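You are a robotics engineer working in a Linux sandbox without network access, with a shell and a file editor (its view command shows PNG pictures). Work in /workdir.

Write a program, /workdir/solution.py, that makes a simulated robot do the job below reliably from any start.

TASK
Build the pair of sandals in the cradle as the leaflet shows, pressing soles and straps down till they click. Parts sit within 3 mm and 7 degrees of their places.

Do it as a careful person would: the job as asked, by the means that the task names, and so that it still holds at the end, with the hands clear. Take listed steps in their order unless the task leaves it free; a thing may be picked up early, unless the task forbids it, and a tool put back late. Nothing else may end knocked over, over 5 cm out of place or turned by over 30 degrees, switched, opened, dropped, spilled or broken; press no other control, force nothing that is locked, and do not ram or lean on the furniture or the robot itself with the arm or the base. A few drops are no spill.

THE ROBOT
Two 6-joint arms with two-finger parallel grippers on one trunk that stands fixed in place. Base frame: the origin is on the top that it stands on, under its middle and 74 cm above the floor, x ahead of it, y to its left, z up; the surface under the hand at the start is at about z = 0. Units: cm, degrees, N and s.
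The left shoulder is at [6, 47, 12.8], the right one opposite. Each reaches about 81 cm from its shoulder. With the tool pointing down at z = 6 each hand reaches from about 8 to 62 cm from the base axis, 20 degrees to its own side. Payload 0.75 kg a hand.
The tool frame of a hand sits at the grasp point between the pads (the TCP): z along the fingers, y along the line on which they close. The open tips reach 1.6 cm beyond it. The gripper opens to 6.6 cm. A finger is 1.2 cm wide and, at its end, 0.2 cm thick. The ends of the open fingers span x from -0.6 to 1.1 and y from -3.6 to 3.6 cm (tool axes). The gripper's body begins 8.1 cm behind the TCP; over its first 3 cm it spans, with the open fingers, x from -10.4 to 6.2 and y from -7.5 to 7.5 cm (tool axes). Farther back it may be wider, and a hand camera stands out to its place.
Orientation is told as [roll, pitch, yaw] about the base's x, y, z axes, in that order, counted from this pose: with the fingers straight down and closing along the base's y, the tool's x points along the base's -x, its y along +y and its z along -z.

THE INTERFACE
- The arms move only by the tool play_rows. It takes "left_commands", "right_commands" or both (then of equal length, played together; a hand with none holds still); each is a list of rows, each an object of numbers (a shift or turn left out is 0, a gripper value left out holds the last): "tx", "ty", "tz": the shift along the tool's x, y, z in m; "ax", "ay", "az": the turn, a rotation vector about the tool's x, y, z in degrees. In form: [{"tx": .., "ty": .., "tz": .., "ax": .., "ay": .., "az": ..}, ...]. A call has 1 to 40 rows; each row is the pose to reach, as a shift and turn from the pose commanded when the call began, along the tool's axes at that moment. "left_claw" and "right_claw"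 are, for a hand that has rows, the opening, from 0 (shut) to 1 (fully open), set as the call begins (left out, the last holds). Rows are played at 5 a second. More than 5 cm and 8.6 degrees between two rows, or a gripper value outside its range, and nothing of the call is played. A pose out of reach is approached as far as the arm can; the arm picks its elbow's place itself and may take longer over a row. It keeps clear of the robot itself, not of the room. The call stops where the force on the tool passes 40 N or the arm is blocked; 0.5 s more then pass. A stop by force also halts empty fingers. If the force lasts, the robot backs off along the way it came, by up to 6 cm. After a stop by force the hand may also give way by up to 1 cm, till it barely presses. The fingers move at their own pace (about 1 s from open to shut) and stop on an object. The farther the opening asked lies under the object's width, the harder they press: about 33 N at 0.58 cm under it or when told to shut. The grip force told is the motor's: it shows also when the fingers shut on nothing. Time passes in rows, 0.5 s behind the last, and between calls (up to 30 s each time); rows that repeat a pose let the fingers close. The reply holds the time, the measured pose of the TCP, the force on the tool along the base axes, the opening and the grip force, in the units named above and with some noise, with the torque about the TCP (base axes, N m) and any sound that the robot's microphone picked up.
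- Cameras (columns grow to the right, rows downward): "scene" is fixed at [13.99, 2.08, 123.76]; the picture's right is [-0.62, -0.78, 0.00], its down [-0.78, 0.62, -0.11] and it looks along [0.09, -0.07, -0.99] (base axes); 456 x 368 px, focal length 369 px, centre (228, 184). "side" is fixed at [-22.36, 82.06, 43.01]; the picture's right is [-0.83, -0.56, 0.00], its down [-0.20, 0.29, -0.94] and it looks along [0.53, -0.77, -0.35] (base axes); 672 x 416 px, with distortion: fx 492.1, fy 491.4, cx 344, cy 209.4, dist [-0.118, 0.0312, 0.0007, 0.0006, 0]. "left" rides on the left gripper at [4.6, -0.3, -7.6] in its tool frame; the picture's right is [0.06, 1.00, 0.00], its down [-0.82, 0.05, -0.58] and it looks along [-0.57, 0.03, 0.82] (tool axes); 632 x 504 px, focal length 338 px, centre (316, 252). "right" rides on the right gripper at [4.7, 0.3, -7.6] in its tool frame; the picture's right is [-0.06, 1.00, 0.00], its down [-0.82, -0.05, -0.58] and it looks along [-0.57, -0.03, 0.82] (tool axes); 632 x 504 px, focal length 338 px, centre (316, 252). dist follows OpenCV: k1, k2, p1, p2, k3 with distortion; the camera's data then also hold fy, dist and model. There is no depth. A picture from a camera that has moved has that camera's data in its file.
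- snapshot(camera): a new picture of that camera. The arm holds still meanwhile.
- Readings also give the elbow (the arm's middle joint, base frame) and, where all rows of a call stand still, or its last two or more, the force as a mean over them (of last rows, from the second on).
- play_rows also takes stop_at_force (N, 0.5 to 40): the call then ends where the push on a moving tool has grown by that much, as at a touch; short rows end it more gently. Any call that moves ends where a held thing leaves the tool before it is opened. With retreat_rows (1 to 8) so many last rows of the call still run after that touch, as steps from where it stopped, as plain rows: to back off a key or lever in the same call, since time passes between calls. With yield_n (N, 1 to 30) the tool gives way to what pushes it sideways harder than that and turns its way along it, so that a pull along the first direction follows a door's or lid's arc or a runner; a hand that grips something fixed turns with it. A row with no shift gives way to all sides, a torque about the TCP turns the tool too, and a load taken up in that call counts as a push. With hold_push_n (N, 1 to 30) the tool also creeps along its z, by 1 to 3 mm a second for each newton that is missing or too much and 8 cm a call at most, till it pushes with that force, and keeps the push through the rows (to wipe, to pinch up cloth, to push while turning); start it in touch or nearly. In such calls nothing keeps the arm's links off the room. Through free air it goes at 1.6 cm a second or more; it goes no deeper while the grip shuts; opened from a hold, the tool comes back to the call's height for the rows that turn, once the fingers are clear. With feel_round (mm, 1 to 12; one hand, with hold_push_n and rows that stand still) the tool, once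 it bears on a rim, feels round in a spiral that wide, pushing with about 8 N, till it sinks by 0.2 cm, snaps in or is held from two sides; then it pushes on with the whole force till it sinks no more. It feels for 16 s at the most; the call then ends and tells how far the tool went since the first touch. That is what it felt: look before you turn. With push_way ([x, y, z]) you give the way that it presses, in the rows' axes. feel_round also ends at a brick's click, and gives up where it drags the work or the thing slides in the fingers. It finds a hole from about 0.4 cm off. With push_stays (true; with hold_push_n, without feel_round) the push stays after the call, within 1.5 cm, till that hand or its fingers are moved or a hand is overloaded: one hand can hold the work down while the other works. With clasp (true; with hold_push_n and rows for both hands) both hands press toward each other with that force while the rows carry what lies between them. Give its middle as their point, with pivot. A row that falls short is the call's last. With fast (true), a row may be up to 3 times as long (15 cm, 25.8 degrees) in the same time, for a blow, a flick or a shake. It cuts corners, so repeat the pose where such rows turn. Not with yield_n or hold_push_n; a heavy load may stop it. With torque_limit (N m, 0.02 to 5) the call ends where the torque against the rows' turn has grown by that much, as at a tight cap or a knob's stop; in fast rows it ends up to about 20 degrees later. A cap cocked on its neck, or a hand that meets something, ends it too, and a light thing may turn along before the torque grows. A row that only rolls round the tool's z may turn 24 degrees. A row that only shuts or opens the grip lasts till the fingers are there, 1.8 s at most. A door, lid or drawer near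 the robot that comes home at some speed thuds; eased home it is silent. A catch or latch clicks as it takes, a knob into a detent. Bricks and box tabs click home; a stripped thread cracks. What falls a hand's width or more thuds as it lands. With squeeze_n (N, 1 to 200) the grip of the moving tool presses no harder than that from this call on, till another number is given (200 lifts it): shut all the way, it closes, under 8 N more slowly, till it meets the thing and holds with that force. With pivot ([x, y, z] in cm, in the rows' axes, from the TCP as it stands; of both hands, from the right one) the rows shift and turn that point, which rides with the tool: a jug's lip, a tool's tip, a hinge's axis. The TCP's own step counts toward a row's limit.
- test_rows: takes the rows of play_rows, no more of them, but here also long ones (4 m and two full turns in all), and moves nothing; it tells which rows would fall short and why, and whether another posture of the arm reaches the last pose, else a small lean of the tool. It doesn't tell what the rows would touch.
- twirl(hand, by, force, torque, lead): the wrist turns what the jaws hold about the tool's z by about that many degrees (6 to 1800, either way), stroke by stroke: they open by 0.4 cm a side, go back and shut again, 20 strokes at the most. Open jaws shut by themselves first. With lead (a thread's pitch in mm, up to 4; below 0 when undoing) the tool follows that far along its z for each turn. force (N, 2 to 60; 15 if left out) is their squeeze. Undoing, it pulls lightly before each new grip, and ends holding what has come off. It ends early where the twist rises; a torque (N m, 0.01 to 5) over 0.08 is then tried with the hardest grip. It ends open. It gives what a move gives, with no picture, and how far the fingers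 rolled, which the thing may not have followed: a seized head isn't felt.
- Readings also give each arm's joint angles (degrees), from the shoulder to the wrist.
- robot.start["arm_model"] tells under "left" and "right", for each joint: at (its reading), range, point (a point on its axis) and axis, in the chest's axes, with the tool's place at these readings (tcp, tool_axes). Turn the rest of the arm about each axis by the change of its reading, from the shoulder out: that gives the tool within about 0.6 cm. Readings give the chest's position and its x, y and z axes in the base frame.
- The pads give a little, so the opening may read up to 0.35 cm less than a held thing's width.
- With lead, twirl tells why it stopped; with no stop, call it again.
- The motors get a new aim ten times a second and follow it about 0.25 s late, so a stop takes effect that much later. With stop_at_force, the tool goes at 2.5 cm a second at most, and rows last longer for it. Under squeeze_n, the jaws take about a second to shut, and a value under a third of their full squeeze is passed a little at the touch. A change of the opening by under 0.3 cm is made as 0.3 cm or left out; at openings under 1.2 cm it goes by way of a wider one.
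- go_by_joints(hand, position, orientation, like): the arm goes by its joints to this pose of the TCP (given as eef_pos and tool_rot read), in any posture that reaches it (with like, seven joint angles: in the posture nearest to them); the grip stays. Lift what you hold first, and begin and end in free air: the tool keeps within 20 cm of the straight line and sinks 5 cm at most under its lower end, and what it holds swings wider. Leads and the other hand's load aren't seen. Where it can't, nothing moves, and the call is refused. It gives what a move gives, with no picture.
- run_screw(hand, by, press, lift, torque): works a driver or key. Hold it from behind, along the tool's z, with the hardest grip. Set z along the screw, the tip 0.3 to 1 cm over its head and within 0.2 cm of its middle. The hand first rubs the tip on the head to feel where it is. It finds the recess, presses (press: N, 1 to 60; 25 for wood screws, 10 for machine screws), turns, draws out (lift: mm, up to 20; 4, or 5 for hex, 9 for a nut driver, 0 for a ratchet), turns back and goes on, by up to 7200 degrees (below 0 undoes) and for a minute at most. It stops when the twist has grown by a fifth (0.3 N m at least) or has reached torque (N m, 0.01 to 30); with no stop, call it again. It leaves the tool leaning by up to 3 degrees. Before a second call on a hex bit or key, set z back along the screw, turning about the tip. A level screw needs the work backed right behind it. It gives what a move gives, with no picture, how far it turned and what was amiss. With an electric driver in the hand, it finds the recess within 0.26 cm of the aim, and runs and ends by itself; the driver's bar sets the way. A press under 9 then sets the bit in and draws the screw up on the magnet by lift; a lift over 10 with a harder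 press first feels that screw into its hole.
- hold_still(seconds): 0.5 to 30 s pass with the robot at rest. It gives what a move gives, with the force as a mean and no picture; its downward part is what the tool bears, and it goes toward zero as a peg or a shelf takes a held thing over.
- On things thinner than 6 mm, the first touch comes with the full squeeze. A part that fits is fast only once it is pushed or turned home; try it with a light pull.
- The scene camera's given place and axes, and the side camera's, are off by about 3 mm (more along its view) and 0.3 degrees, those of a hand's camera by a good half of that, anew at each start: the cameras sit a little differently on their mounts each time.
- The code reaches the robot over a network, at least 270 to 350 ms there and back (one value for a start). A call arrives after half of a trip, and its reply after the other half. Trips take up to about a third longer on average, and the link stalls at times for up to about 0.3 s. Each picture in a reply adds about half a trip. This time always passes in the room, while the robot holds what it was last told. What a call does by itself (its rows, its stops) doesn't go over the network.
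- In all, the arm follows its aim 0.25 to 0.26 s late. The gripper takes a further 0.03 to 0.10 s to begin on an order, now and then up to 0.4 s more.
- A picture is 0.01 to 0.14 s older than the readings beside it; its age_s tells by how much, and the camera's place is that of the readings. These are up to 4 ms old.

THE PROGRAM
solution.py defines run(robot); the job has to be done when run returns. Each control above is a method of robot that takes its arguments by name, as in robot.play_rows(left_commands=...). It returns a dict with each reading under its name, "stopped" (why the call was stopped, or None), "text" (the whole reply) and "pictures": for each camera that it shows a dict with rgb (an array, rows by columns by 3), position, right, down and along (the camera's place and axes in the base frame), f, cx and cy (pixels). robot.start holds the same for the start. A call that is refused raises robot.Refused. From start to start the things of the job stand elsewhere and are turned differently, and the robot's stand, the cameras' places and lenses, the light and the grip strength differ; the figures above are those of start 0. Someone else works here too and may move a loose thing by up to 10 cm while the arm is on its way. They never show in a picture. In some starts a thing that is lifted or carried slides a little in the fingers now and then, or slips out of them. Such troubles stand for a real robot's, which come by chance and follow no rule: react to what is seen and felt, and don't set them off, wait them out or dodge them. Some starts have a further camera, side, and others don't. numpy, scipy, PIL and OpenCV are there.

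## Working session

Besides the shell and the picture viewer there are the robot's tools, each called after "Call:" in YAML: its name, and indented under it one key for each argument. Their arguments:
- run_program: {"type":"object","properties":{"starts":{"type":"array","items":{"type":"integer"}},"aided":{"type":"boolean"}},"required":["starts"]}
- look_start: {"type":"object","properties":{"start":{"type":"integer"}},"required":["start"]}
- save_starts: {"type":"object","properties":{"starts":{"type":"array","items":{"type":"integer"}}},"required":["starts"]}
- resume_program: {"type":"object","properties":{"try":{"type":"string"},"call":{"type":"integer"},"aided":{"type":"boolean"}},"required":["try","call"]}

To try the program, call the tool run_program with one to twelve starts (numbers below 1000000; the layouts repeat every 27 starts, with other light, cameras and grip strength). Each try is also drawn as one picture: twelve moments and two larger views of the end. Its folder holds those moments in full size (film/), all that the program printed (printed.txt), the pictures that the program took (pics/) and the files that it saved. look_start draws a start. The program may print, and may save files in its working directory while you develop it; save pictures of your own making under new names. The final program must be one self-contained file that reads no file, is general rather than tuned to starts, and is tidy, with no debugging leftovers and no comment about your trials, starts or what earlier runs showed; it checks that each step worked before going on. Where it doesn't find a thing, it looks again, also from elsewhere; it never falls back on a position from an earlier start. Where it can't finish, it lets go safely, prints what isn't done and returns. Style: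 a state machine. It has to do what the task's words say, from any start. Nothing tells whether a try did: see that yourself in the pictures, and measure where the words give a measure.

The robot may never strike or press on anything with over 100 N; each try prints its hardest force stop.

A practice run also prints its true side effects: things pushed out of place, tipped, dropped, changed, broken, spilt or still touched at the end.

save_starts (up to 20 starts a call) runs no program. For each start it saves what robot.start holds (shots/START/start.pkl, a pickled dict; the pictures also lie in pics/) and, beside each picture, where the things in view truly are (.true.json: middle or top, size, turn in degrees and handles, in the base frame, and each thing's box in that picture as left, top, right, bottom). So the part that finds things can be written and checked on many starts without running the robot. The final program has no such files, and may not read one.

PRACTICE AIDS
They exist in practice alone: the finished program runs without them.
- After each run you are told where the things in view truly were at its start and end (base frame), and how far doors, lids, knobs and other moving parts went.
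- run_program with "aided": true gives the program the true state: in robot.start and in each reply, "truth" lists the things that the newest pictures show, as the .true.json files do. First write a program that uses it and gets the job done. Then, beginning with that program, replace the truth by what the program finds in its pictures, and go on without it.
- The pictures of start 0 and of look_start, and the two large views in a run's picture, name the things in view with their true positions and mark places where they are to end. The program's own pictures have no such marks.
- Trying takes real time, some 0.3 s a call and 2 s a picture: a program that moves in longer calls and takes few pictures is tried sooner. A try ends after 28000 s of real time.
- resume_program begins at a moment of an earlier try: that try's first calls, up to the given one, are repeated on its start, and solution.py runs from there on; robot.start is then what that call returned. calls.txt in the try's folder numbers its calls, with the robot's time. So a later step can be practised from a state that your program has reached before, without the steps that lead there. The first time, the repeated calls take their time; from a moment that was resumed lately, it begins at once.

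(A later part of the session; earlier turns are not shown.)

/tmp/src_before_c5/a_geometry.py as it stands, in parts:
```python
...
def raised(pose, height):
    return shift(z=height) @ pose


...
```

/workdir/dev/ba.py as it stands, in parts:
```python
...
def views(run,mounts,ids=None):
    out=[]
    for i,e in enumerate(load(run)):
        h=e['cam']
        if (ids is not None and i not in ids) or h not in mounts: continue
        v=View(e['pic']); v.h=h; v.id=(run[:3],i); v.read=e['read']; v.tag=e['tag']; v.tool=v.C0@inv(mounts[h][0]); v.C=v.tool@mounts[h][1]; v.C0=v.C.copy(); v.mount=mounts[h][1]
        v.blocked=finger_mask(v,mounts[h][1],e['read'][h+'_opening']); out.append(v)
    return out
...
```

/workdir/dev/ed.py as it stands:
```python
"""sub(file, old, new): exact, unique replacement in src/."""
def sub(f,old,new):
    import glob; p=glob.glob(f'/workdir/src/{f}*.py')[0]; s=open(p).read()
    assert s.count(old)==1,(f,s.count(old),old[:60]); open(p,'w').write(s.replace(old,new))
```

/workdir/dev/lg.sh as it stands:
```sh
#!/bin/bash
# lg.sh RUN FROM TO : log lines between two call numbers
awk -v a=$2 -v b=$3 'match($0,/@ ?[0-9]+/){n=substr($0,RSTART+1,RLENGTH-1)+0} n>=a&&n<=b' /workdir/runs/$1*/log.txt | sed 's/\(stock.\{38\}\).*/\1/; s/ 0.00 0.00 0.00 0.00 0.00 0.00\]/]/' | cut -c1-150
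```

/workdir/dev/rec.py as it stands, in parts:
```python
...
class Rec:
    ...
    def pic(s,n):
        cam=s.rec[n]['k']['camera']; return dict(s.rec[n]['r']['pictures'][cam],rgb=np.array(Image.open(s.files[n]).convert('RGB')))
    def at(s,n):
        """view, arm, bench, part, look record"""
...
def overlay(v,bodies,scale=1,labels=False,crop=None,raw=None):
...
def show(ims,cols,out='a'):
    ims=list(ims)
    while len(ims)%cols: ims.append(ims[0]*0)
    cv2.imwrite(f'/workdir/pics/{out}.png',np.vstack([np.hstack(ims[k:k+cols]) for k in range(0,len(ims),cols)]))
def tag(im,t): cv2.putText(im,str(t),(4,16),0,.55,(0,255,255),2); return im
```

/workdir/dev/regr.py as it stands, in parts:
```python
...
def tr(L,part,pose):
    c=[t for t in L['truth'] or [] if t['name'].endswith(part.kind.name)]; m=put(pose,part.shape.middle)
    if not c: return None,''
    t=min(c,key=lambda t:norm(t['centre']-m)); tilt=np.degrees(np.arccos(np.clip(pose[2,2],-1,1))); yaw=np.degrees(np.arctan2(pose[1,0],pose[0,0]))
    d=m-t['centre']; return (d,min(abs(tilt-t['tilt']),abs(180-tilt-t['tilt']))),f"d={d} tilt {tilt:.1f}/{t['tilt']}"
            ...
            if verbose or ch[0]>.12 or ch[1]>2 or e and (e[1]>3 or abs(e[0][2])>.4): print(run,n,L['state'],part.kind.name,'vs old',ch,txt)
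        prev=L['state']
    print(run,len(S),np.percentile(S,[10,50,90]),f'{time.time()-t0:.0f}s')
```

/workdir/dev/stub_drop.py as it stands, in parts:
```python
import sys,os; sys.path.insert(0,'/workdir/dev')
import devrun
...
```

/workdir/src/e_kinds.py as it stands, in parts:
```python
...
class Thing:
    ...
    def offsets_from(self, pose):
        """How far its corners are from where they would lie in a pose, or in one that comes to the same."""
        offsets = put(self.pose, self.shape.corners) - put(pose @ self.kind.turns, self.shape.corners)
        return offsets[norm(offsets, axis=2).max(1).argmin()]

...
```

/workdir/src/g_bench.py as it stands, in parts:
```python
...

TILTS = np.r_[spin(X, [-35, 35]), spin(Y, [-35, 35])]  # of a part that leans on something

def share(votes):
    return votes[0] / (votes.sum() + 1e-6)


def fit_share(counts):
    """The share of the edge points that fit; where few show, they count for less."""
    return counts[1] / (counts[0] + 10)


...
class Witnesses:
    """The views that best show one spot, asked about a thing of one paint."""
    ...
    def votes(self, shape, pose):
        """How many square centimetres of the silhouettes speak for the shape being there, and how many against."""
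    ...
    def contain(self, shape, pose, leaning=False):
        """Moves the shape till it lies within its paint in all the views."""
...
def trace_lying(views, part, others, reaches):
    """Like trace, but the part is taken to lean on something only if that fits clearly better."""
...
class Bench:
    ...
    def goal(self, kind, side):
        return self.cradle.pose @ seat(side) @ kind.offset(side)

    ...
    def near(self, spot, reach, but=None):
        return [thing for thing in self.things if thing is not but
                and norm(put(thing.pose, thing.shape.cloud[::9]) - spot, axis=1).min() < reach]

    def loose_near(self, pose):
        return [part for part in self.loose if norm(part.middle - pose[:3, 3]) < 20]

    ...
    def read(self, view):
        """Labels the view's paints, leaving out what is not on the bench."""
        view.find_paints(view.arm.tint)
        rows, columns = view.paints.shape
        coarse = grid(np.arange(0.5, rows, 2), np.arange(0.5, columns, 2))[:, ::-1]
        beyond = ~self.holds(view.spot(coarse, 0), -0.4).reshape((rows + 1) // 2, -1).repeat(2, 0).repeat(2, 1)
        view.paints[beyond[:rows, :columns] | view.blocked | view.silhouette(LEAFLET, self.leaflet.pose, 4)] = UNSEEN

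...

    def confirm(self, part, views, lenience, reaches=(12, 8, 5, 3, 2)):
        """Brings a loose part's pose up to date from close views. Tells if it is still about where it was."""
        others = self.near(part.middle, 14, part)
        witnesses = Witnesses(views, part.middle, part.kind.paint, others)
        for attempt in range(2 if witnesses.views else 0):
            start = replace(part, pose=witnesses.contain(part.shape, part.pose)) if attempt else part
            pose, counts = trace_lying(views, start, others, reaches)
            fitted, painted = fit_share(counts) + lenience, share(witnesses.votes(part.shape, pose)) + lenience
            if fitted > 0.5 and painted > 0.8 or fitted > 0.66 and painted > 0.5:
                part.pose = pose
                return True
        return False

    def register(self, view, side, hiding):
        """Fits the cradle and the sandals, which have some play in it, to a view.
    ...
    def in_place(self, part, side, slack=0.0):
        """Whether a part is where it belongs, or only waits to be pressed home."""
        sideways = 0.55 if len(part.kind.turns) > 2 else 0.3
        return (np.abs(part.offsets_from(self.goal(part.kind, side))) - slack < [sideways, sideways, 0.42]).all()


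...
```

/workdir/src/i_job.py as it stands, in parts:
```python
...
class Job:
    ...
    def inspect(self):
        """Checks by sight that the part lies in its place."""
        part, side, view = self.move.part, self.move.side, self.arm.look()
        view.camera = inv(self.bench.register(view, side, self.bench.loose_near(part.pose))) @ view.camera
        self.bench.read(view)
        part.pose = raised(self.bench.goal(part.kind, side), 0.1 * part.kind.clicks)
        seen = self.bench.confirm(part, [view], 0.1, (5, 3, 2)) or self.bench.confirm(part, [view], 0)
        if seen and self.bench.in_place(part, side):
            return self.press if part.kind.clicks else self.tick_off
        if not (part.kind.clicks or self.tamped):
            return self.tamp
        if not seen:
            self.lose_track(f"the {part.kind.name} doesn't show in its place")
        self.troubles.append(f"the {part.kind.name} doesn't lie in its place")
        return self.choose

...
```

```bash
cd /workdir; python3 dev/sm.py 029 2>&1 | cut -c1-200 | head -120; cat dev/devrun.py
```

```text
== 029_start63
outsole -1       @114 +114 go(r c2.3 w5.0 b0) ins3 rub0.05 
outsole 1        @138 +24 go(l c2.3 w5.0 b0) ins6 rub0.02 
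cork midsole 1   @174 +36 go(l c2.0 w5.0 b0) ins3 rub0.15 snap F18
cork midsole -1  @206 +32 go(r c2.0 w5.0 b0) ins3 rub0.13 snap F17
heel cushion -1  @232 +26 go(r c12.7 w2.3 b-0) ins6 
heel cushion 1   @257 +25 go(l c12.8 w2.3 b0) ins3 rub0.43 rub0.19 
footbed 1        @289 +32 go(l c2.0 w4.9 b0) ins3 rub0.08 snap F29
footbed -1       @347 +58 aside:mid(r c2.2 w5.3 b61) go(r c2.0 w4.9 b0) ins6 rub0.05 snap F26
toe strap -1     @408 +61 aside:toe(r c4.9 w0.3 b105) go(r c2.0 w5.5 b48) ins12 snap F26
toe strap 1      @444 +36 go(l c4.1 w5.5 b54) ins9 snap F18
middle strap 1   @495 +51 go(l c3.1 w5.3 b54) ins15 rub0.40 rub0.22 snap F34
middle strap -1  @530 +35 go(r c2.0 w5.3 b48) ins6 snap F15
ankle strap -1   @581 +51 aside:ank(r c2.9 w4.6 b90) go(r c0.4 w4.6 b54) ins3 rub0.28 snap F30
ankle strap 1    @613 +32 go(l c4.6 w4.6 b68) ins3 snap F31
heel strap 1     @643 +30 go(l c0.5 w4.3 b-8) ins3 snap F23
heel strap -1    @782 +139 go(r c0.5 w4.3 b-8) !!659 carry held thing left tool (injected) !!662 weigh_up heel strap isn't in fingers aside:hee(r c14.5 w4.3 b-180) !!683 carry held thing left tool (in
== 029_start64
outsole -1       @113 +113 go(r c2.0 w5.0 b0) ins3 rub-0.08 
outsole 1        @242 +129 go(l c2.3 w5.0 b0) !!128 carry held thing left tool (injected) !!131 weigh_up outsole isn't in fingers OFF[0.31 1.22 1.00] go(l c2.3 w5.0 b0) !!159 carry held thing left too
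cork midsole 1   @283 +41 go(l c2.0 w5.0 b0) !!244 approach cork midsole isn't where it was go(l c2.0 w5.0 b0) ins6 rub0.11 snap F14
cork midsole -1  @351 +68 go(r c2.0 w5.0 b0) !!298 carry held thing left tool (injected) !!301 weigh_up cork midsole isn't in fingers go(r c4.6 w5.2 b0) ins9 rub0.08 snap F16
heel cushion -1  @380 +29 go(r c12.5 w2.3 b-0) ins9 
heel cushion 1   @434 +54 go(l c21.4 w2.3 b21) !!395 carry held thing left tool (injected) !!398 weigh_up heel cushion isn't in fingers go(l c12.5 w2.3 b-0) ins3 
footbed 1        @472 +38 go(l c2.0 w4.9 b0) ins3 rub0.06 snap F27
footbed -1       @509 +37 go(r c2.1 w4.9 b0) ins3 rub0.12 snap F28
toe strap -1     @566 +57 aside:toe(r c4.1 w5.5 b90) go(r c2.0 w5.5 b48) ins6 snap F24
toe strap 1      @612 +46 go(l c4.8 w5.5 b54) ins9 rub0.51 rub0.26 snap F17
middle strap 1   @641 +29 go(l c3.4 w5.3 b48) ins3 snap F27
middle strap -1  @720 +79 aside:mid(l c5.1 w0.3 b90) go(r c2.2 w5.3 b48) ins12 snap F26
ankle strap -1   @800 +80 go(l c4.8 w4.6 b68) ins12 rub1.59 rub1.31 ins6 rub1.21 rub1.08 ins6 rub1.34 rub1.07 ins3 snap F18
ankle strap 1    @862 +62 aside:ank(l c3.0 w0.3 b90) go(l c0.4 w4.6 b54) ins9 rub0.46 rub0.25 snap F20
heel strap 1     @909 +47 go(l c0.8 w4.3 b-8) ins18 rub0.62 rub0.14 snap F22
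heel strap -1    @972 +63 aside:hee(r c3.5 w0.3 b-60) go(r c0.4 w4.3 b-8) ins12 snap F29
== 029_start65
outsole -1       @115 +115 go(r c2.0 w5.0 b0) ins6 rub0.09 
outsole 1        @139 +24 go(l c2.0 w5.0 b0) ins6 rub0.10 
cork midsole 1   @172 +33 go(l c2.0 w5.0 b0) ins3 rub0.18 snap F19
cork midsole -1  @214 +42 go(r c2.0 w5.0 b0) ins6 rub0.69 rub0.31 snap F14
heel cushion -1  @251 +37 go(r c12.5 w2.3 b-0) ins15 
heel cushion 1   @288 +37 go(l c12.5 w2.3 b0) ins15 
footbed 1        @343 +55 aside:mid(l c1.8 w5.3 b48) go(l c2.1 w4.9 b0) ins6 rub0.11 snap F27
footbed -1       @392 +49 go(r c2.0 w4.9 b0) !!351 take footbed isn't where it was go(r c2.0 w4.9 b0) ins3 rub0.09 snap F27
toe strap -1     @444 +52 aside:toe(r c4.2 w5.5 b90) go(r c2.0 w5.5 b48) ins3 snap F18
toe strap 1      @512 +68 go(l c5.1 w5.5 b42) ins33 rub1.34 rub0.84 rub0.19 snap F24
middle strap 1   @549 +37 go(l c2.0 w5.3 b0) ins9 rub0.57 snap F23
middle strap -1  @628 +79 aside:mid(r c4.2 w5.3 b75) go(r c2.0 w5.3 b48) !!579 approach middle strap isn't where it was go(r c2.0 w5.3 b48) ins12 snap F20
ankle strap -1   @669 +41 go(r c0.5 w4.6 b48) ins15 snap F20
ankle strap 1    @720 +51 aside:ank(l c3.4 w0.3 b104) go(l c0.4 w4.6 b54) ins3 snap F30
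heel strap 1     @951 +231 go(l c2.6 w4.3 b-32) !!735 carry held thing left tool (injected) !!738 weigh_up heel strap isn't in fingers aside:hee(r c2.6 w4.3 b-60) !!764 carry held thing left tool (inj
heel strap -1    @1035 +84 aside:hee(r c14.5 w4.3 b120) aside:hee(r c10.4 w4.3 b-135) go(r c0.5 w4.3 b-8) go(r c0.5 w4.3 b-8) ins9 snap F25
== 029_start66
outsole 1        @156 +156 go(r c2.0 w5.0 b0) !!106 carry held thing left tool (injected) !!109 weigh_up outsole isn't in fingers OFF[0.50 1.06 0.62] go(l c2.3 w5.0 b0) ins9 rub0.02 
outsole -1       @182 +26 go(r c3.3 w5.0 b0) ins3 rub-0.02 
cork midsole -1  @212 +30 go(r c2.0 w5.0 b0) ins3 rub0.09 snap F18
cork midsole 1   @255 +43 go(l c2.0 w5.0 b0) ins9 rub0.17 snap F6
heel cushion -1  @346 +91 go(l c12.8 w2.3 b-15) !!270 take stopped in row 1 (left hand): held thing left t go(l c12.8 w2.3 b-15) go(l c12.8 w2.3 b-15) !!299 carry held thing left tool (injected) !!302
heel cushion 1   @410 +64 go(l c12.8 w2.3 b0) !!362 carry held thing left tool (injected) !!365 weigh_up heel cushion isn't in fingers OFF[4.50 1.36 0.94] go(l c12.8 w2.3 b-0) ins9 rub0.50 rub0.24 
footbed 1        @477 +67 aside:mid(l c1.8 w0.3 b90) go(l c2.0 w4.9 b0) ins6 rub0.62 rub0.42 snap F25
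footbed -1       @514 +37 go(r c2.1 w4.9 b0) ins6 rub0.18 snap F28
toe strap -1     @546 +32 go(r c3.8 w5.5 b54) ins6 snap F16
toe strap 1      @612 +66 go(l c2.9 w5.5 b-24) ins3 rub1.02 rub0.36 OFF[0.53 0.06 0.12] ins9 snap F33
middle strap 1   @663 +51 go(l c2.0 w5.3 b48) ins12 rub1.05 rub0.63 rub0.14 snap F26
middle strap -1  @716 +53 aside:mid(r c4.4 w5.3 b105) go(r c2.0 w5.3 b48) ins6 snap F21
ankle strap -1   @769 +53 aside:ank(r c3.0 w0.3 b60) go(r c0.4 w4.6 b48) ins6 snap F29
ankle strap 1    @802 +33 go(r c4.4 w4.6 b68) ins6 snap F20
heel strap -1    @834 +32 go(r c1.6 w4.3 b-24) ins3 snap F24
heel strap 1     @872 +38 go(r c1.5 w4.3 b-24) ins6 rub1.30 rub0.73 rub0.32 snap F20
== 029_start67
outsole -1       @123 +123 go(r c2.3 w5.0 b0) ins6 rub0.06 
outsole 1        @144 +21 go(l c2.0 w5.0 b0) ins3 rub0.01 
cork midsole 1   @190 +46 go(l c2.0 w5.0 b0) ins12 rub0.49 rub0.13 snap F19
cork midsole -1  @231 +41 go(r c2.0 w5.0 b0) ins6 rub0.17 snap F7
heel cushion -1  @268 +37 go(r c12.5 w2.3 b0) ins9 
heel cushion 1   @294 +26 go(l c12.5 w2.3 b0) ins6 
footbed 1        @381 +87 aside:toe(l c2.1 w5.5 b54) aside:mid(l c2.0 w5.3 b54) go(l c2.0 w4.9 b0) ins12 rub0.13 snap F22
footbed -1       @437 +56 aside:hee(r c0.0 w4.3 b-8) go(r c2.0 w4.9 b0) ins3 rub0.13 snap F21
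toe strap -1     @492 +55 aside:toe(r c4.5 w0.3 b90) go(r c2.0 w5.5 b48) ins3 snap F16
toe strap 1      @546 +54 go(l c2.0 w5.5 b48) ins21 snap F29
middle strap 1   @584 +38 go(l c2.0 w5.3 b48) ins12 snap F18
middle strap -1  @619 +35 go(r c2.0 w5.3 b48) ins3 snap F25
ankle strap -1   @669 +50 aside:ank(r c4.0 w0.3 b90) go(r c0.4 w4.6 b48) ins3 snap F24
ankle strap 1    @729 +60 aside:ank(l c3.3 w0.3 b104) go(l c0.4 w4.6 b54) ins6 rub1.23 rub0.76 rub0.23 snap F12
heel strap -1    @853 +124 go(l c2.5 w4.3 b-24) ins39 rub1.65 rub1.61 !!803 carry held thing left tool (injected) !!806 weigh_up heel strap isn't in fingers go(r c0.4 w4.3 b-8) ins9 snap F22
heel strap 1     @1115 +262 aside:hee(r c24.6 w1.3 b180) aside:hee(r c19.1 w1.3 b180) !!868 carry held thing left tool (injected) !!871 weigh_up heel strap isn't in fingers go(l c0.5 w4.3 b-8) !!899 c
== 029_start68
outsole 1        @157 +157 go(r c2.0 w5.0 b0) !!114 carry held thing left tool (injected) !!117 weigh_up outsole isn't in fingers go(l c2.0 w5.0 b0) ins6 rub0.09 
outsole -1       @215 +58 go(r c3.3 w5.0 b0) !!185 carry held thing left tool (injected) !!188 weigh_up outsole isn't in fingers OFF[0.60 0.20 0.55] rub9.00 
cork midsole 1   @424 +209 go(r c2.0 w5.0 b0) !!226 carry stopped in row 7 (right hand): held thing left the !!229 weigh_up cork midsole isn't in fingers go(r c3.2 w5.0 b-14) ins6 rub0.96 rub0.95 !!26
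cork midsole -1  @3609 +3185 go(r c2.3 w5.0 b0) ins3 rub0.97 rub0.93 ins6 rub0.97 rub0.97 ins3 rub0.95 rub0.94 ins3 rub0.94 rub0.94 ins3 rub0.98 rub0.93 ->aside go(r c2.0 w5.0 b0) ins6 rub0.93 rub0.94
heel cushion 1   @3777 +168 go(r c12.8 w2.3 b-2) ins9 !!3640 inspect cradle doesn't look as it should OFF[0.06 11.66 0.58] OFF[0.11 0.52 0.64] go(l c12.5 w2.3 b0) ins27 rub1.00 rub0.98 ins21 rub1.00 r
== 029_start69
outsole -1       @120 +120 go(r c2.1 w5.0 b-14) ins3 rub0.08 
outsole 1        @141 +21 go(l c2.3 w5.0 b0) ins3 rub0.00 
cork midsole 1   @179 +38 go(l c2.0 w5.0 b0) ins3 rub0.11 snap F19
cork midsole -1  @218 +39 go(r c2.0 w5.0 b0) ins3 rub0.22 snap F17
heel cushion -1  @239 +21 go(r c12.5 w2.3 b0) ins3 
heel cushion 1   @265 +26 go(l c13.1 w2.3 b21) ins6 
footbed 1        @297 +32 go(l c2.0 w4.9 b0) ins3 rub0.11 snap F29
footbed -1       @353 +56 aside:toe(r c1.7 w5.5 b90) go(r c2.0 w4.9 b0) ins3 rub0.08 snap F26
toe strap -1     @383 +30 go(r c2.0 w5.5 b48) ins3 snap F26
toe strap 1      @425 +42 go(l c4.8 w5.5 b42) ins15 snap F14
middle strap 1   @456 +31 go(l c2.1 w5.3 b48) ins6 snap F26
middle strap -1  @509 +53 go(r c5.1 w5.3 b48) aside:mid(r c4.6 w0.3 b90) go(r c4.2 w5.3 b48) ins15 snap F30
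ankle strap -1   @540 +31 go(r c0.5 w4.6 b-0) ins3 rub0.48 rub0.14 snap F21
ankle strap 1    @570 +30 go(l c1.9 w4.6 b54) ins3 snap F21
heel strap 1     @604 +34 go(l c0.5 w4.3 b-8) ins6 rub0.49 snap F23
rest aside:hee(r c2.5 w4.3 b-90) !!620 carry held thing left tool (injected) !!623 weigh_up heel strap isn't in fingers aside:hee(r c16.3 w1.3 b-180) aside:hee(r c9.4 w4.3 b-135) !!669 carry held thin
== 029_start70
outsole 1        @153 +153 go(r c2.0 w5.0 b0) !!108 carry held thing left tool (injected) !!111 weigh_up outsole isn't in fingers go(l c2.0 w5.0 b0) ins3 rub0.08 
outsole -1       @205 +52 go(r c5.0 w5.2 b0) !!168 carry held thing left tool (injected) !!171 weigh_up outsole isn't in fingers go(r c3.9 w5.0 b-14) ins3 rub0.02 
cork midsole -1  @236 +31 go(r c2.0 w5.0 b0) ins6 rub0.08 snap F9
cork midsole 1   @311 +75 go(l c2.0 w5.0 b0) !!255 carry held thing left tool (injected) !!258 weigh_up cork midsole isn't in fingers go(l c3.1 w5.2 b0) go(l c3.2 w5.0 b0) ins6 rub0.14 snap F14
heel cushion 1   @368 +57 go(l c14.4 w2.3 b-29) !!325 carry held thing left tool (injected) !!328 weigh_up heel cushion isn't in fingers go(l c12.6 w2.3 b-0) ins9 rub0.48 rub0.14 
heel cushion -1  @419 +51 go(r c12.5 w2.3 b-0) !!383 carry held thing left tool (injected) !!386 weigh_up heel cushion isn't in fingers go(r c13.4 w2.3 b30) ins3 
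footbed -1       @470 +51 aside:hee(r c1.2 w4.3 b-60) go(r c2.0 w4.9 b0) ins3 rub0.08 snap F18
footbed 1        @523 +53 aside:ank(l c1.3 w4.6 b54) go(l c2.0 w4.9 b0) ins3 rub0.08 snap F26
toe strap 1      @572 +49 aside:toe(l c4.1 w5.5 b120) go(l c2.0 w5.5 b48) ins3 snap F25
toe strap -1     @623 +51 aside:toe(r c4.4 w5.5 b90) go(r c2.0 w5.5 b48) ins3 snap F21
middle strap -1  @669 +46 aside:mid(r c4.4 w5.3 b90) go(r c2.0 w5.3 b48) ins3 snap F19
"""Runs the job with a log of states and fits (log.txt) and a record of all replies (rec.pkl)."""
import sys,pickle,time,traceback,os; sys.path[:0]=['/workdir/src']
import i_job,g_bench,d_arm,h_plan,c_vision
from i_job import *
np.set_printoptions(precision=2,suppress=True,linewidth=220)
STATES='set_up find_cradle calibrate search choose approach take weigh_up carry set_down aim insert push release inspect tamp press review reseat tick_off recover finish'.split()
class G: states={}; resume=None; job=None; n=0; rec=[]; looks=[]; truth=None; f=None; t0=time.time(); last=None; stop=None
def log(*a): print(*a,file=G.f,flush=True)
def fm(v,p=2): return '['+' '.join(f'{x:.{p}f}' for x in np.ravel(v))+']'
def tinfo(t): return (KINDS.index(t.kind),t.side,t.pose.copy())
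def truth_near(part,spot):
    c=[t for t in G.truth or [] if t['name'].endswith(part.kind.name)]
    if not c: return ''
    t=min(c,key=lambda t:norm(t['centre']-spot)); return f"truth d={fm(spot-t['centre'])} yaw {t['yaw']} tilt {t['tilt']}"
def wrap(o,name,fn):
    old=getattr(o,name); setattr(o,name,lambda *a,**k: fn(old,*a,**k))
def call(old,s,c,**k):
    before={a.hand:None if a.command is None else a.command.copy() for a in G.job.arms}
    r=old(s,c,**k); G.n+=1
    G.rec.append(dict(n=G.n,c=c,k=k,before=before,r={x:({m:{u:w for u,w in p.items() if u!='rgb'} for m,p in v.items()} if x=='pictures' else v) for x,v in r.items() if x!='text'}))
    if r.get('truth'): G.truth=r['truth']
    if r.get('heard'): log('    heard',G.n,r['heard'])
    if r.get('stopped'): log('    STOPPED',G.n,r['stopped'])
    return r
def look(old,a):
    v=old(a); j=G.job; v.n=G.n; b=j.bench; m=j.move
    G.looks.append(dict(n=G.n,state=G.last,hand=a.hand,opening=a.reading('opening'),errors=a.errors,lens=a.lens,told=a.told,tint=a.tint,posture=v.posture,
        fixtures=[t.pose for t in (b.cradle,*b.racks,b.leaflet)],loose=[tinfo(t) for t in b.loose],built=[tinfo(t) for t in b.built],
        part=m and tinfo(m.part),side=m and m.side,grasp=m and m.grasp and vars(m.grasp),target=m and m.target,hold=j.hold,truth=G.truth))
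    return v
def alg(old,*a,**k):
    r=old(*a,**k); G.counts=r[1].sum(0); G.numbers=r[0]; return r
def confirm(old,b,part,views,*k):
    p=part.pose; r=old(b,part,views,*k); log(f'    confirm {G.n} {r} moved',fm(part.middle-put(p,part.shape.middle)),f'{apart(p,part.pose)[1]:.1f}',getattr(G,'counts',''),truth_near(part,part.middle)); return r
def held(old,view,part,hold,*a):
    r=old(view,part,hold,*a)
    if r is None: log('    held',G.n,'NONE',G.counts,view.arm.reading('opening'))
    else: log('    held',G.n,fm(to_step(shift(*-PAD)@r@inv(hold)@shift(*PAD))),G.counts,f'sq {G.numbers[6]:.3f} op',view.arm.reading('opening'),truth_near(part,put(view.arm.pose@r,part.shape.middle)))
    return r
def register(old,b,*h):
    try: return old(b,*h)
    finally: log('    register',G.n,fm(G.numbers),G.counts)
def close_in(old,a,goal,*k):
    n=G.n; r=old(a,goal,*k); log('    close_in',G.n-n,fm(r),'rot',fm(to_step(a.pose@inv(goal))[3:],1)); return r
def sink(old,a,d,*k):
    p=a.pose
    try: return old(a,d,*k)
    finally: log(f'    sink {G.n} {d:.2f} went',fm(put(a.pose,PAD)-put(p,PAD)),'F',a.reading('contact_force'),f'proud {G.job.proud():.2f}' if G.last in('insert','push') else '')
def bear(old,a,pt,f,*k):
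    p=a.pose
    try: return old(a,pt,f,*k)
    finally: log(f'    bear {G.n} {f} went',fm(put(a.pose,pt)-put(p,pt)),fm(to_step(a.pose@inv(p))[3:],1),'F',a.reading('contact_force'))
def rub(old,a,*k):
    p=a.pose
    try: return old(a,*k)
    finally: log(f'    rub {G.n} went',fm(put(a.pose,PAD)-put(p,PAD)),'F',a.reading('contact_force'),f'proud {G.job.proud() if G.job.hold is not None else 9:.2f} op',a.reading('opening'))
def place(old,b,part,side,*k):
    r=old(b,part,side,*k); o=np.abs(part.offsets_from(b.goal(part.kind,side))).max(0)
    if G.last!='choose' or r: log('    in_place',r,fm(o),fm(to_step(inv(b.goal(part.kind,side))@part.pose)),G.counts)
    return r
def stock(old,b,views):
    r=old(b,views); log('    stock',len(views),'views:',len(b.loose),'loose',len(b.built),'built;','; '.join(f'{t.kind.name} {fm(t.middle,1)} t{np.degrees(np.arccos(t.pose[2,2])):.0f}' for t in b.loose)); return r
def desc(m):
    g=m.grasp; q0,q1=m.arm.solve(np.array([m.part.pose@g.pose,m.target@g.pose])); z=g.pose[:3,2]
    return f"{m.part.kind.name} {m.side} at {fm(m.part.middle,0)} c{m.cost:.1f} {m.arm.hand} w{g.width:.1f}+{g.opening-g.width:.1f} b{np.degrees(np.arctan2(z[0],-z[2])):.0f} q {fm(q0,0)} > {fm(q1,0)} {'' if m.builds else 'ASIDE '+fm(put(m.target,m.part.shape.middle),0)}"
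def state(name):
    def f(old,j):
        G.last=name
        if name not in('carry','release','tick_off','choose'): log(f'  {name} @{G.n} {time.time()-G.t0:.0f}s')
        if name=='approach' or name=='carry' and not j.move.builds: log('MOVE' if name=='approach' else '    to',desc(j.move))
        if name=='tick_off': log('DONE',j.move.part.kind.name,j.move.side,'@',G.n)
        if name in('choose','weigh_up','aim'): keep(j,name)
        if G.stop and G.stop(j,name): return None
        try: return old(j)
        except Trouble as t: log('TROUBLE',G.n,name,t); raise
        except Exception: log('TROUBLE',G.n,name,'EXC'); log(traceback.format_exc()); raise
        finally:
            if name in('calibrate','tick_off'): save()
    return f
def shared():
    d={f'k{i}':k for i,k in enumerate(KINDS)}; d.update({f's{i}_{s}':k.shapes[s] for i,k in enumerate(KINDS) for s in(1,-1)}); d.update(c=CRADLE,l=LEAFLET,r1=RACKS[1],r2=RACKS[-1],link=G.job.link,a0=G.job.arms[0],a1=G.job.arms[1]); return d
def keep(j,name):
    import io; ids={id(v):k for k,v in shared().items()}
    class P(pickle.Pickler):
        def persistent_id(s,o): return ids.get(id(o)) if not isinstance(o,np.ndarray) or o is not j.bench.room else 'room'
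    b=io.BytesIO(); P(b).dump((name,{k:v for k,v in vars(j).items() if k!='views'},[{k:v for k,v in vars(a).items() if k!='sample'} for a in j.arms],j.link.clicks)); G.states[G.n]=b.getvalue()
    if 'samples' not in G.states: G.states['samples']=[a.sample for a in j.arms]
def restore(j,run,n):
    import io,glob; st=pickle.load(open(glob.glob(f'/workdir/runs/{run}*')[0]+'/rec.pkl','rb'))['states']; sh=shared()
    class U(pickle.Unpickler):
        def persistent_load(s,k): return sh.get(k)
    name,d,arms,j.link.clicks=U(io.BytesIO(st[n])).load(); vars(j).update(d); j.troubles=[]; G.n=n
    for a,d,sm in zip(j.arms,arms,st['samples']): vars(a).update(d); a.sample=sm
    j.bench.room=room_heights(j.bench.cradle,j.bench.leaflet); j.set_up=getattr(j,name)
def save(): pickle.dump(dict(rec=G.rec,looks=G.looks,states=G.states),open('rec.pkl','wb'))
def install():
    wrap(Link,'call',call); wrap(Hand,'look',look); wrap(Bench,'confirm',confirm); wrap(i_job,'fit_held',held); wrap(Bench,'register',register)
    wrap(g_bench,'align',alg); wrap(Arm,'close_in',close_in); wrap(Arm,'sink',sink); wrap(Arm,'rub',rub); wrap(Bench,'in_place',place); wrap(Arm,'bear_down',bear); wrap(Bench,'take_stock',stock)
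    for n in STATES:
        if hasattr(Job,n): wrap(Job,n,state(n))
def run(robot):
    G.f=open('log.txt','w'); install(); G.job=j=Job(robot)
    if G.resume: restore(j,*G.resume)
    try: j.run()
    except BaseException: log(traceback.format_exc()); raise
    finally: save(); print('calls',G.n,'moves',j.moves,'troubles',len(j.troubles),f'{time.time()-G.t0:.0f}s')
# ---- fault injection for practice: G.drop = {kind name: chance that the fingers open during a carry}
G.drop={}; G.most=2; G.dropped=0
def injected(old,a,postures,opening=None):
    j=G.job
    if G.last=='carry' and j.hold is not None and G.dropped<G.most and G.dice.random()<G.drop.get(j.move.part.kind.name,0):
        G.dropped+=1; stops=[a.posture,*postures]; path=np.concatenate([np.linspace(p,q,int(np.abs(q-p).max()/2)+2)[1:] for p,q in zip(stops,stops[1:])])
        k=G.dice.integers(len(path)); old(a,path[:k+1][::-1][::4][::-1]); w=a.reading('opening'); a.grip(min(j.move.grasp.width+1.5,6.6)); a.grip(0,20)
        log('INJECTED drop',G.n,j.move.part.kind.name,fm(a.pose[:3,3],1)); a.command,a.adrift=a.posture,True; raise Stopped('held thing left the tool (injected)')
    return old(a,postures,opening)
_install=install
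def install():
    _install(); wrap(Arm,'follow',injected); G.dice=np.random.default_rng(abs(hash(os.getcwd()))%10**8)
```

```bash
cd /workdir; dev/lg.sh 029_start68 150 330 | head -120
```

```text
  insert @153 245s
    rub 154 went [-0.07 -0.01 -0.47] F [4.9, -8.1, -1.7] proud 0.09 op 4.11
  inspect @156 251s
    register 157 [-0.01 -0.02 0.03 -0.06 0.11 -0.07] [274 232]
    confirm 157 True moved [0.00 -0.01 0.03] 0.1 [133 127] truth d=[-0.48 0.19 0.02] yaw 0.0 tilt 0
    in_place True [0.01 0.03 0.03] [0.00 -0.01 0.03 -0.00 -0.01 -0.12] [133 127]
DONE outsole 1 @ 157
  approach @157 252s
MOVE outsole -1 at [30 -8 2] c3.3 right w5.0+1.6 b0 q [59 25 92 1 62 57] > [58 26 92 -1 61 58] 
    confirm 161 True moved [-0.24 0.00 -0.07] 2.1 [134 123] truth d=[-0.70 0.12 -0.08] yaw 1.0 tilt 2
  take @161 256s
    close_in 9 [-0.08 -0.11 -0.08] rot [0.1 -0.1 0.3]
    confirm 171 True moved [0.19 -0.00 0.11] 2.2 [272 269] truth d=[-0.51 0.11 0.03] yaw 1.0 tilt 2
    close_in 6 [0.12 0.03 0.03] rot [0.1 -0.3 0.3]
    confirm 178 True moved [-0.00 0.01 0.00] 0.2 [269 267] truth d=[-0.51 0.12 0.04] yaw 1.0 tilt 2
    sink 179 1.65 went [0.07 0.06 -1.70] F [-0.5, -0.6, 2.1] 
  weigh_up @181 271s
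    held 182 [-0.00 -0.03 0.02 -0.09 0.02 0.20] [118 117] sq -0.055 op 4.14 truth d=[-0.51 0.07 -0.22] yaw 1.0 tilt 2
INJECTED drop 185 outsole [30.3 -8.2 7.4]
TROUBLE 185 carry held thing left the tool (injected)
  recover @185 275s
  weigh_up @187 276s
TROUBLE 188 weigh_up the outsole isn't in the fingers
  recover @188 277s
  search @191 279s
    confirm 201 True moved [0.56 0.14 0.18] 1.8 [685 633] truth d=[-0.44 0.14 -0.02] yaw 0.0 tilt 2
    in_place False [0.60 0.20 0.55] [0.58 0.14 0.28 0.26 -1.78 0.42] [685 633]
    stock 4 views: 15 loose 1 built; cork midso
    in_place True [0.61 0.20 0.55] [0.59 0.14 0.29 0.39 -1.70 0.42] [892 350]
  tamp @201 290s
    close_in 6 [0.02 -0.01 0.00] rot [-0.1 0.2 -0.0]
    sink 211 0.70 went [0.16 0.00 -0.50] F [-1.0, -1.4, 2.5] 
    rub 212 went [-0.12 0.09 -0.25] F [2.9, 4.3, 3.3] proud 9.00 op 0.0
  inspect @214 306s
    register 215 [0.05 0.03 0.01 0.03 0.20 -0.06] [424 387]
    confirm 215 True moved [0.12 0.09 0.04] 0.2 [185 101] truth d=[-0.97 0.09 -0.27] yaw 1.0 tilt 2
    in_place True [0.13 0.12 0.04] [0.12 0.09 0.04 0.01 0.01 0.20] [185 101]
DONE outsole -1 @ 215
  approach @215 306s
MOVE cork midsole -1 at [29 -30 1] c2.0 right w5.0+1.6 b0 q [38 -1 135 -1 45 40] > [58 25 91 -1 63 58] 
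    confirm 217 True moved [0.01 -0.00 0.01] 0.0 [258 258] truth d=[-0.43 0.13 -0.01] yaw -1.0 tilt 0
  take @217 309s
    close_in 3 [0.01 0.09 0.06] rot [-0.1 -0.2 0.3]
    confirm 221 True moved [0.00 0.01 -0.02] 0.0 [515 511] truth d=[-0.43 0.15 -0.03] yaw -1.0 tilt 0
    sink 222 1.72 went [0.10 0.04 -1.79] F [0.2, 1.4, 2.2] 
  weigh_up @224 316s
    held 225 [0.01 0.01 -0.05 -0.21 0.15 0.57] [242 238] sq 0.000 op 5.07 truth d=[-0.49 0.13 -0.04] yaw -2.0 tilt 0
    STOPPED 226 stopped in row 7 (right hand): the held thing left the tool; the commanded pose is now the measured one
TROUBLE 226 carry stopped in row 7 (right hand): the held thing left the tool; the commanded pose is now the measured one
  recover @226 318s
  weigh_up @228 319s
TROUBLE 229 weigh_up the cork midsole isn't in the fingers
  recover @229 320s
  search @232 322s
    confirm 237 False moved [0.00 0.00 0.00] 0.0 [370  86] truth d=[-1.29 -22.00 2.21] yaw 6.0 tilt 0
    confirm 237 False moved [0.00 0.00 0.00] 0.0 [744 208] truth d=[-1.39 15.10 1.41] yaw -16.0 tilt 15
    stock 2 views: 14 loose 2 built; cork midso
  approach @237 327s
MOVE cork midsole -1 at [33 -23 2] c3.2 right w5.0+1.6 b-14 q [32 9 123 26 48 28] > [53 31 83 10 74 49] 
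    confirm 239 True moved [-0.02 -0.01 0.06] 0.2 [258 258] truth d=[-0.42 0.09 -0.05] yaw -16.0 tilt 15
  take @239 330s
    close_in 3 [-0.10 0.08 0.11] rot [-0.1 0.1 -0.0]
    confirm 243 True moved [0.00 0.02 0.03] 0.5 [526 508] truth d=[-0.41 0.11 -0.02] yaw -16.0 tilt 15
    sink 244 1.78 went [-0.05 -0.01 -1.63] F [-0.4, 1.0, 3.2] 
  weigh_up @246 338s
    held 247 [-0.01 -0.00 0.00 0.21 -0.11 -0.17] [249 247] sq 0.000 op 5.04 truth d=[-0.41 0.18 -0.05] yaw -15.0 tilt 15
  aim @248 341s
    held 249 [0.00 -0.00 -0.00 0.10 0.04 0.01] [249 248] sq 0.000 op 5.04 truth d=[-0.53 0.12 0.01] yaw 0.0 tilt 0
    register 249 [-0.02 -0.02 -0.01 0.19 0.16 0.24 0.00 0.00 0.00 -0.02 0.03 -0.06] [192 151]
    close_in 6 [-0.00 -0.07 -0.04] rot [-0.0 0.1 0.1]
    held 256 [-0.01 -0.00 0.01 -0.06 -1.12 -0.12] [249 248] sq 0.000 op 5.04 truth d=[-0.51 0.11 0.01] yaw 0.0 tilt 1
    register 256 [-0.03 0.01 0.03 0.11 0.09 0.23 0.00 0.00 0.00 -0.01 0.04 -0.10] [149 131]
  insert @256 351s
    rub 257 went [0.19 0.32 -0.09] F [3.3, 3.6, 7.1] proud 0.96 op 5.04
    rub 258 went [-0.18 -0.07 0.00] F [0.2, 0.0, 0.8] proud 0.95 op 5.01
  weigh_up @259 362s
    held 260 [-0.02 -0.00 0.01 -0.03 -1.66 -0.07] [248 248] sq 0.000 op 5.01 truth d=[-0.51 0.11 -0.02] yaw 0.0 tilt 2
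INJECTED drop 263 cork midsole [29.7 -8.6 8.4]
TROUBLE 263 carry held thing left the tool (injected)
  recover @263 367s
  weigh_up @265 368s
TROUBLE 266 weigh_up the cork midsole isn't in the fingers
  recover @266 369s
  search @269 371s
    confirm 279 False moved [0.00 0.00 0.00] 0.0 [1114  523] truth d=[-0.39 11.40 -0.89] yaw 0.0 tilt 13
    confirm 279 True moved [-0.09 -0.15 0.24] 0.6 [1110  633] truth d=[-0.48 0.14 -0.65] yaw 0.0 tilt 13
    in_place True [0.13 0.25 0.34] [-0.09 -0.15 0.34 0.02 -0.04 0.61] [1110  633]
    stock 4 views: 14 loose 2 built; cork midso
    in_place True [0.13 0.25 0.34] [-0.09 -0.15 0.34 0.02 -0.04 0.61] [1110  633]
  press @279 383s
    close_in 3 [-0.10 0.00 0.11] rot [0.1 -0.0 0.0]
    sink 286 0.81 went [0.02 0.06 -0.06] F [-0.4, 0.5, 13.9] 
    bear 287 6 went [0.01 0.00 0.00] [0.6 -0.5 -0.0] F [0.9, 1.2, 18.5]
    bear 288 6 went [0.00 0.01 -0.01] [0.0 -0.0 0.0] F [-3.3, -4.3, 21.4]
    bear 289 6 went [-0.00 -0.00 0.01] [-0.0 0.0 0.0] F [-4.7, -5.4, 24.7]
    bear 290 6 went [-0.01 0.01 -0.01] [-0.0 0.0 0.0] F [-4.3, -4.2, 30.7]
    bear 291 6 went [-0.01 -0.00 -0.01] [-0.0 0.0 -0.0] F [-3.0, -2.6, 38.5]
    STOPPED 292 stopped in row 3 (right hand): the force on the tool passed its limit at 40 N (the readings are from after the stop); the commanded po
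    bear 292 6 went [-0.06 0.08 0.04] [0.1 0.0 0.1] F [2.3, 1.1, 0.6]
    close_in 6 [-0.06 0.03 0.15] rot [0.2 -0.1 0.1]
    sink 302 0.85 went [0.02 0.02 -0.00] F [-2.2, -3.3, 16.7] 
    bear 303 6 went [0.02 0.02 -0.01] [0.3 -0.2 -0.0] F [-2.5, -1.7, 21.2]
    bear 304 6 went [0.01 0.01 0.00] [0.2 -0.2 -0.0] F [0.0, 0.3, 25.9]
    bear 305 6 went [0.02 0.02 -0.01] [0.2 0.0 -0.1] F [-1.2, 0.9, 32.3]
    bear 306 6 went [0.00 0.00 -0.01] [0.1 0.1 -0.1] F [-3.4, -3.0, 34.5]
    bear 307 6 went [-0.01 0.00 0.01] [-0.0 0.1 -0.0] F [-7.6, -7.7, 35.8]
    STOPPED 308 stopped in row 3 (right hand): the force on the tool passed its limit at 42 N (the readings are from after the stop); the commanded po
    bear 308 6 went [0.02 -0.03 -0.00] [-0.1 0.0 -0.1] F [-0.7, 0.0, 1.1]
    close_in 3 [-0.03 0.00 0.01] rot [0.1 -0.2 0.3]
    sink 315 0.71 went [-0.07 0.04 -0.12] F [-2.9, -2.9, 14.0] 
    bear 316 6 went [0.01 0.05 -0.00] [0.1 -0.1 -0.3] F [-2.0, -2.3, 19.7]
    bear 317 6 went [0.01 0.02 -0.01] [0.0 -0.2 0.0] F [-1.7, -0.6, 25.8]
    bear 318 6 went [-0.01 0.01 0.00] [0.1 0.1 -0.1] F [-2.5, 0.5, 30.1]
    bear 319 6 went [-0.01 0.01 -0.01] [-0.1 0.0 -0.1] F [-5.8, -6.7, 29.4]
    STOPPED 320 stopped in row 3 (right hand): the force on the tool passed its limit at 41 N (the readings are from after the stop); the commanded po
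    bear 320 6 went [0.01 -0.00 0.02] [0.0 -0.0 -0.1] F [0.4, 2.0, 3.1]
    close_in 6 [0.01 0.08 0.06] rot [0.0 -0.1 0.4]
    sink 330 0.76 went [0.01 0.03 0.01] F [-2.6, -1.6, 15.2] 
    bear 331 8 went [0.00 0.02 -0.01] [0.2 -0.1 -0.0] F [-4.7, -3.7, 21.4]
    bear 332 8 went [0.01 0.01 -0.01] [0.1 -0.0 -0.0] F [-2.3, -1.4, 29.4]
```

```bash
cd /workdir; cp -r src /tmp/src_before_c6; cat > /tmp/e1.py <<'EOF'
import sys; sys.path[:0]=['/workdir/dev']
from ed import sub
sub('g_','''    def confirm(self, part, views, lenience, reaches=(12, 8, 5, 3, 2)):
        """Brings a loose part's pose up to date from close views. Tells if it is still about where it was."""
        others = self.near(part.middle, 14, part)
        witnesses = Witnesses(views, part.middle, part.kind.paint, others)
        for attempt in range(2 if witnesses.views else 0):
            start = replace(part, pose=witnesses.contain(part.shape, part.pose)) if attempt else part
            pose, counts = trace_lying(views, start, others, reaches)
            fitted, painted = fit_share(counts) + lenience, share(witnesses.votes(part.shape, pose)) + lenience
            if fitted > 0.5 and painted > 0.8 or fitted > 0.66 and painted > 0.5:
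                part.pose = pose
                return True
        return False
''','''    def confirm(self, part, views, lenience, searches=(FAR,)):
        """Brings a loose part's pose up to date from close views. Tells if it is still about where it was."""
        others, found = self.near(part.middle, 14, part), []
        witnesses = Witnesses(views, part.middle, part.kind.paint, others)
        for reaches in (*searches, None) if witnesses.views else ():
            start = part if reaches else replace(part, pose=witnesses.contain(part.shape, part.pose, True))
            pose, counts = trace_lying(views, start, others, reaches or FAR)
            fitted, painted = fit_share(counts), share(witnesses.votes(part.shape, pose)) + lenience
            if fitted + lenience > (0.5 if painted > 0.8 and not part.kind.handed else 0.66) and painted > 0.5:
                found.append((fitted - 0.08 * len(found), pose))
                if fitted > 0.75:
                    break
        if found:
            part.pose = max(found, key=lambda item: item[0])[1]
        return bool(found)
''')
sub('g_','''TILTS = np.r_''','''NEAR, FAR = (5, 3, 2), (12, 8, 5, 3, 2)  # how many pixels to look for an edge, round by round
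TILTS = np.r_''')
sub('i_','''        seen = self.bench.confirm(part, [view], 0.1, (5, 3, 2)) or self.bench.confirm(part, [view], 0)
''','''        seen = self.bench.confirm(part, [view], 0.1, (NEAR, FAR))
''')
EOF
python3 /tmp/e1.py
cat >> dev/regr.py <<'EOF'
EOF
python3 - <<'EOF'
s=open('/workdir/dev/regr.py').read()
s=s.replace("        prev=L['state']\n","""        if mode=='inspect' and L['state']=='inspect':
            v,a,B,part,L=R.at(n); side=L['side']
            try: v.camera=inv(B.register(v,side,B.loose_near(part.pose)))@v.camera
            except Trouble as t: print(run,n,t); continue
            B.read(v); part.pose=raised(B.goal(part.kind,side),0.1*part.kind.clicks); fs=[]
            o=g_bench.trace_lying
            def f(*a): r=o(*a); fs.append(g_bench.fit_share(r[1])); return r
            g_bench.trace_lying=f; ok=B.confirm(part,[v],0.1,(NEAR,FAR)); g_bench.trace_lying=o
            e,txt=tr(L,part,part.pose); inp=B.in_place(part,side); S.append(max(fs))
            if verbose or not(ok and inp) or len(fs)>1: print(run,n,part.kind.name,ok,inp,np.array(fs),np.abs(part.offsets_from(B.goal(part.kind,side))).max(0),txt,'-> next',R.looks[m]['state'])
        prev=L['state']
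""")
open('/workdir/dev/regr.py','w').write(s)
EOF
ls runs | tail -45 | tr '\n' ' '
cd dev; (timeout 550 python3 regr.py inspect 029_start68 029_start64 029_start66 029_start70 029_start72 029_start63 029_start65 > /tmp/r1.txt 2>&1 &  timeout 550 python3 regr.py inspect $(ls ../runs | grep '^028') 029_start67 029_start69 029_start71 > /tmp/r2.txt 2>&1; wait); cut -c1-190 /tmp/r1.txt /tmp/r2.txt
```

```text
024_start32 024_start49 025_start27 025_start29 025_start33 025_start34 025_start35 025_start36 026_start29 026_start35 026_start37 026_start38 026_start39 026_start40 026_start41 026_start42 026_start43 026_start44 027_start28 027_start31 027_start46 027_start47 027_start48 027_start50 027_start51 027_start52 027_start53 028_start28 028_start54 028_start56 028_start57 028_start59 028_start60 028_start61 028_start62 029_start63 029_start64 029_start65 029_start66 029_start67 029_start68 029_start69 029_start70 029_start71 029_start72 029_start68 215 outsole True False [0.48 0.56 0.45] [0.35 0.24 0.41] d=[-0.76  0.16 -0.02] tilt 2.1/2 -> next approach
029_start68 3306 cork midsole True False [0.49 0.51 0.95] [0.13 0.39 1.5 ] d=[-0.53  0.22  0.07] tilt 16.8/17 -> next search
029_start68 3421 cork midsole True False [0.43 0.48 0.95] [0.34 0.36 1.5 ] d=[-0.53  0.14  0.05] tilt 16.8/17 -> next search
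029_start68 3534 cork midsole True False [0.49 0.54 0.96] [0.23 0.4  1.49] d=[-0.46  0.1   0.02] tilt 16.9/17 -> next approach
029_start68 3640 the cradle doesn't look as it should
029_start68 6 [0.73 0.95 0.96] 3s
029_start64 219 outsole True False [0.45 0.62 0.62] [0.72 0.64 0.43] d=[0.31 0.34 0.12] tilt 0.0/2 -> next approach
029_start64 380 heel cushion True False [0.6  0.71 0.6 ] [0.26 0.08 0.55] d=[0.12 0.15 0.48] tilt 4.7/0 -> next approach
029_start64 9 [0.7  0.89 0.96] 4s
029_start66 502 footbed True True [0.68 0.85] [0.14 0.09 0.06] d=[-0.28  0.1  -0.08] tilt 0.1/0 -> next approach
029_start66 8 [0.78 0.87 0.95] 3s
029_start70 419 heel cushion True True [0.67 0.67 0.66] [0.04 0.03 0.09] d=[-0.28 -0.08 -0.07] tilt 0.0/0 -> next approach
029_start70 8 [0.75 0.88 0.96] 4s
029_start72 8 [0.81 0.9  0.95] 4s
029_start63 232 heel cushion True True [0.7 0.7 0.7] [0.05 0.02 0.06] d=[-0.25  0.1   0.08] tilt 0.0/0 -> next approach
029_start63 257 heel cushion True True [0.61 0.61 0.58] [0.03 0.06 0.07] d=[-0.32 -0.03  0.09] tilt 0.0/0 -> next approach
029_start63 8 [0.67 0.9  0.96] 5s
029_start65 288 heel cushion True True [0.64 0.64 0.66] [0.07 0.02 0.07] d=[0.2  0.14 0.09] tilt 0.0/0 -> next approach
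029_start65 8 [0.82 0.9  0.95] 4s
028_start28 8 [0.79 0.9  0.94] 4s
028_start54 302 heel cushion True True [0.75 0.72 0.74] [0.1  0.02 0.05] d=[0.56 0.3  0.07] tilt 0.0/0 -> next approach
028_start54 8 [0.84 0.92 0.95] 3s
028_start56 336 heel cushion True True [0.66 0.64 0.68] [0.02 0.04 0.13] d=[ 0.23 -0.11  0.15] tilt 0.0/0 -> next approach
028_start56 7 [0.78 0.9  0.95] 3s
028_start57 155 cork midsole True True [0.59 0.96] [0.12 0.24 0.08] d=[-0.19  0.24 -0.02] tilt 0.0/0 -> next approach
028_start57 347 heel cushion True True [0.67 0.67 0.67] [0.02 0.02 0.12] d=[-0.16 -0.01  0.14] tilt 0.0/180 -> next approach
028_start57 8 [0.75 0.93 0.95] 4s
028_start59 319 heel cushion True True [0.69 0.7  0.23] [0.03 0.05 0.02] d=[-0.26 -0.14  0.  ] tilt 0.0/180 -> next approach
028_start59 8 [0.78 0.88 0.96] 4s
028_start60 337 heel cushion True True [0.69 0.67 0.7 ] [0.05 0.03 0.06] d=[-0.44 -0.16  0.08] tilt 0.0/180 -> next approach
028_start60 365 heel cushion True False [0.67 0.7  0.56] [0.19 0.12 0.46] d=[-0.47 -0.07  0.38] tilt 4.8/0 -> next inspect
028_start60 9 [0.7  0.89 0.94] 5s
028_start61 300 heel cushion True True [0.72 0.71 0.73] [0.02 0.05 0.05] d=[-0.28 -0.39  0.07] tilt 0.0/0 -> next approach
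028_start61 8 [0.8  0.89 0.94] 4s
028_start62 265 heel cushion True False [0.52 0.73 0.73] [0.34 0.04 1.23] d=[0.18 0.16 1.23] tilt 1.5/0 -> next approach
028_start62 8 [0.77 0.88 0.96] 3s
029_start67 8 [0.8  0.9  0.94] 2s
029_start69 265 heel cushion True True [0.71 0.71 0.72] [0.02 0.06 0.05] d=[ 0.27 -0.03 -0.03] tilt 0.0/0 -> next approach
029_start69 8 [0.76 0.89 0.95] 3s
029_start71 266 heel cushion True True [0.71 0.69 0.67] [0.02 0.02 0.02] d=[0.08 0.34 0.04] tilt 0.0/0 -> next approach
029_start71 291 heel cushion True True [0.7  0.69 0.7 ] [0.04 0.02 0.07] d=[-0.08  0.54  0.09] tilt 0.0/0 -> next approach
029_start71 8 [0.71 0.88 0.95] 4s
```

```bash
cd /workdir/dev; cat > /tmp/v1.py <<'EOF'
import sys; sys.path[:0]=['/workdir/dev']
from rec import *
ims=[]
for run,n in (('029_start68',215),('029_start64',219),('028_start62',265),('029_start64',380)):
    R=Rec(run); v,a,B,part,L=R.at(n); side=L['side']
    v.camera=inv(B.register(v,side,B.loose_near(part.pose)))@v.camera
    B.read(v); part.pose=raised(B.goal(part.kind,side),0.1*part.kind.clicks)
    ims.append(tag(overlay(v,[],1,raw=R.pic(n)['rgb']),f'{run} {n}'))
    B.confirm(part,[v],0.1,(NEAR,FAR)); ims.append(overlay(v,[(part.shape,part.pose)],1))
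show(ims[:4],2); show(ims[4:],2,'b')
EOF
python3 /tmp/v1.py
```

```text
(no output)
```

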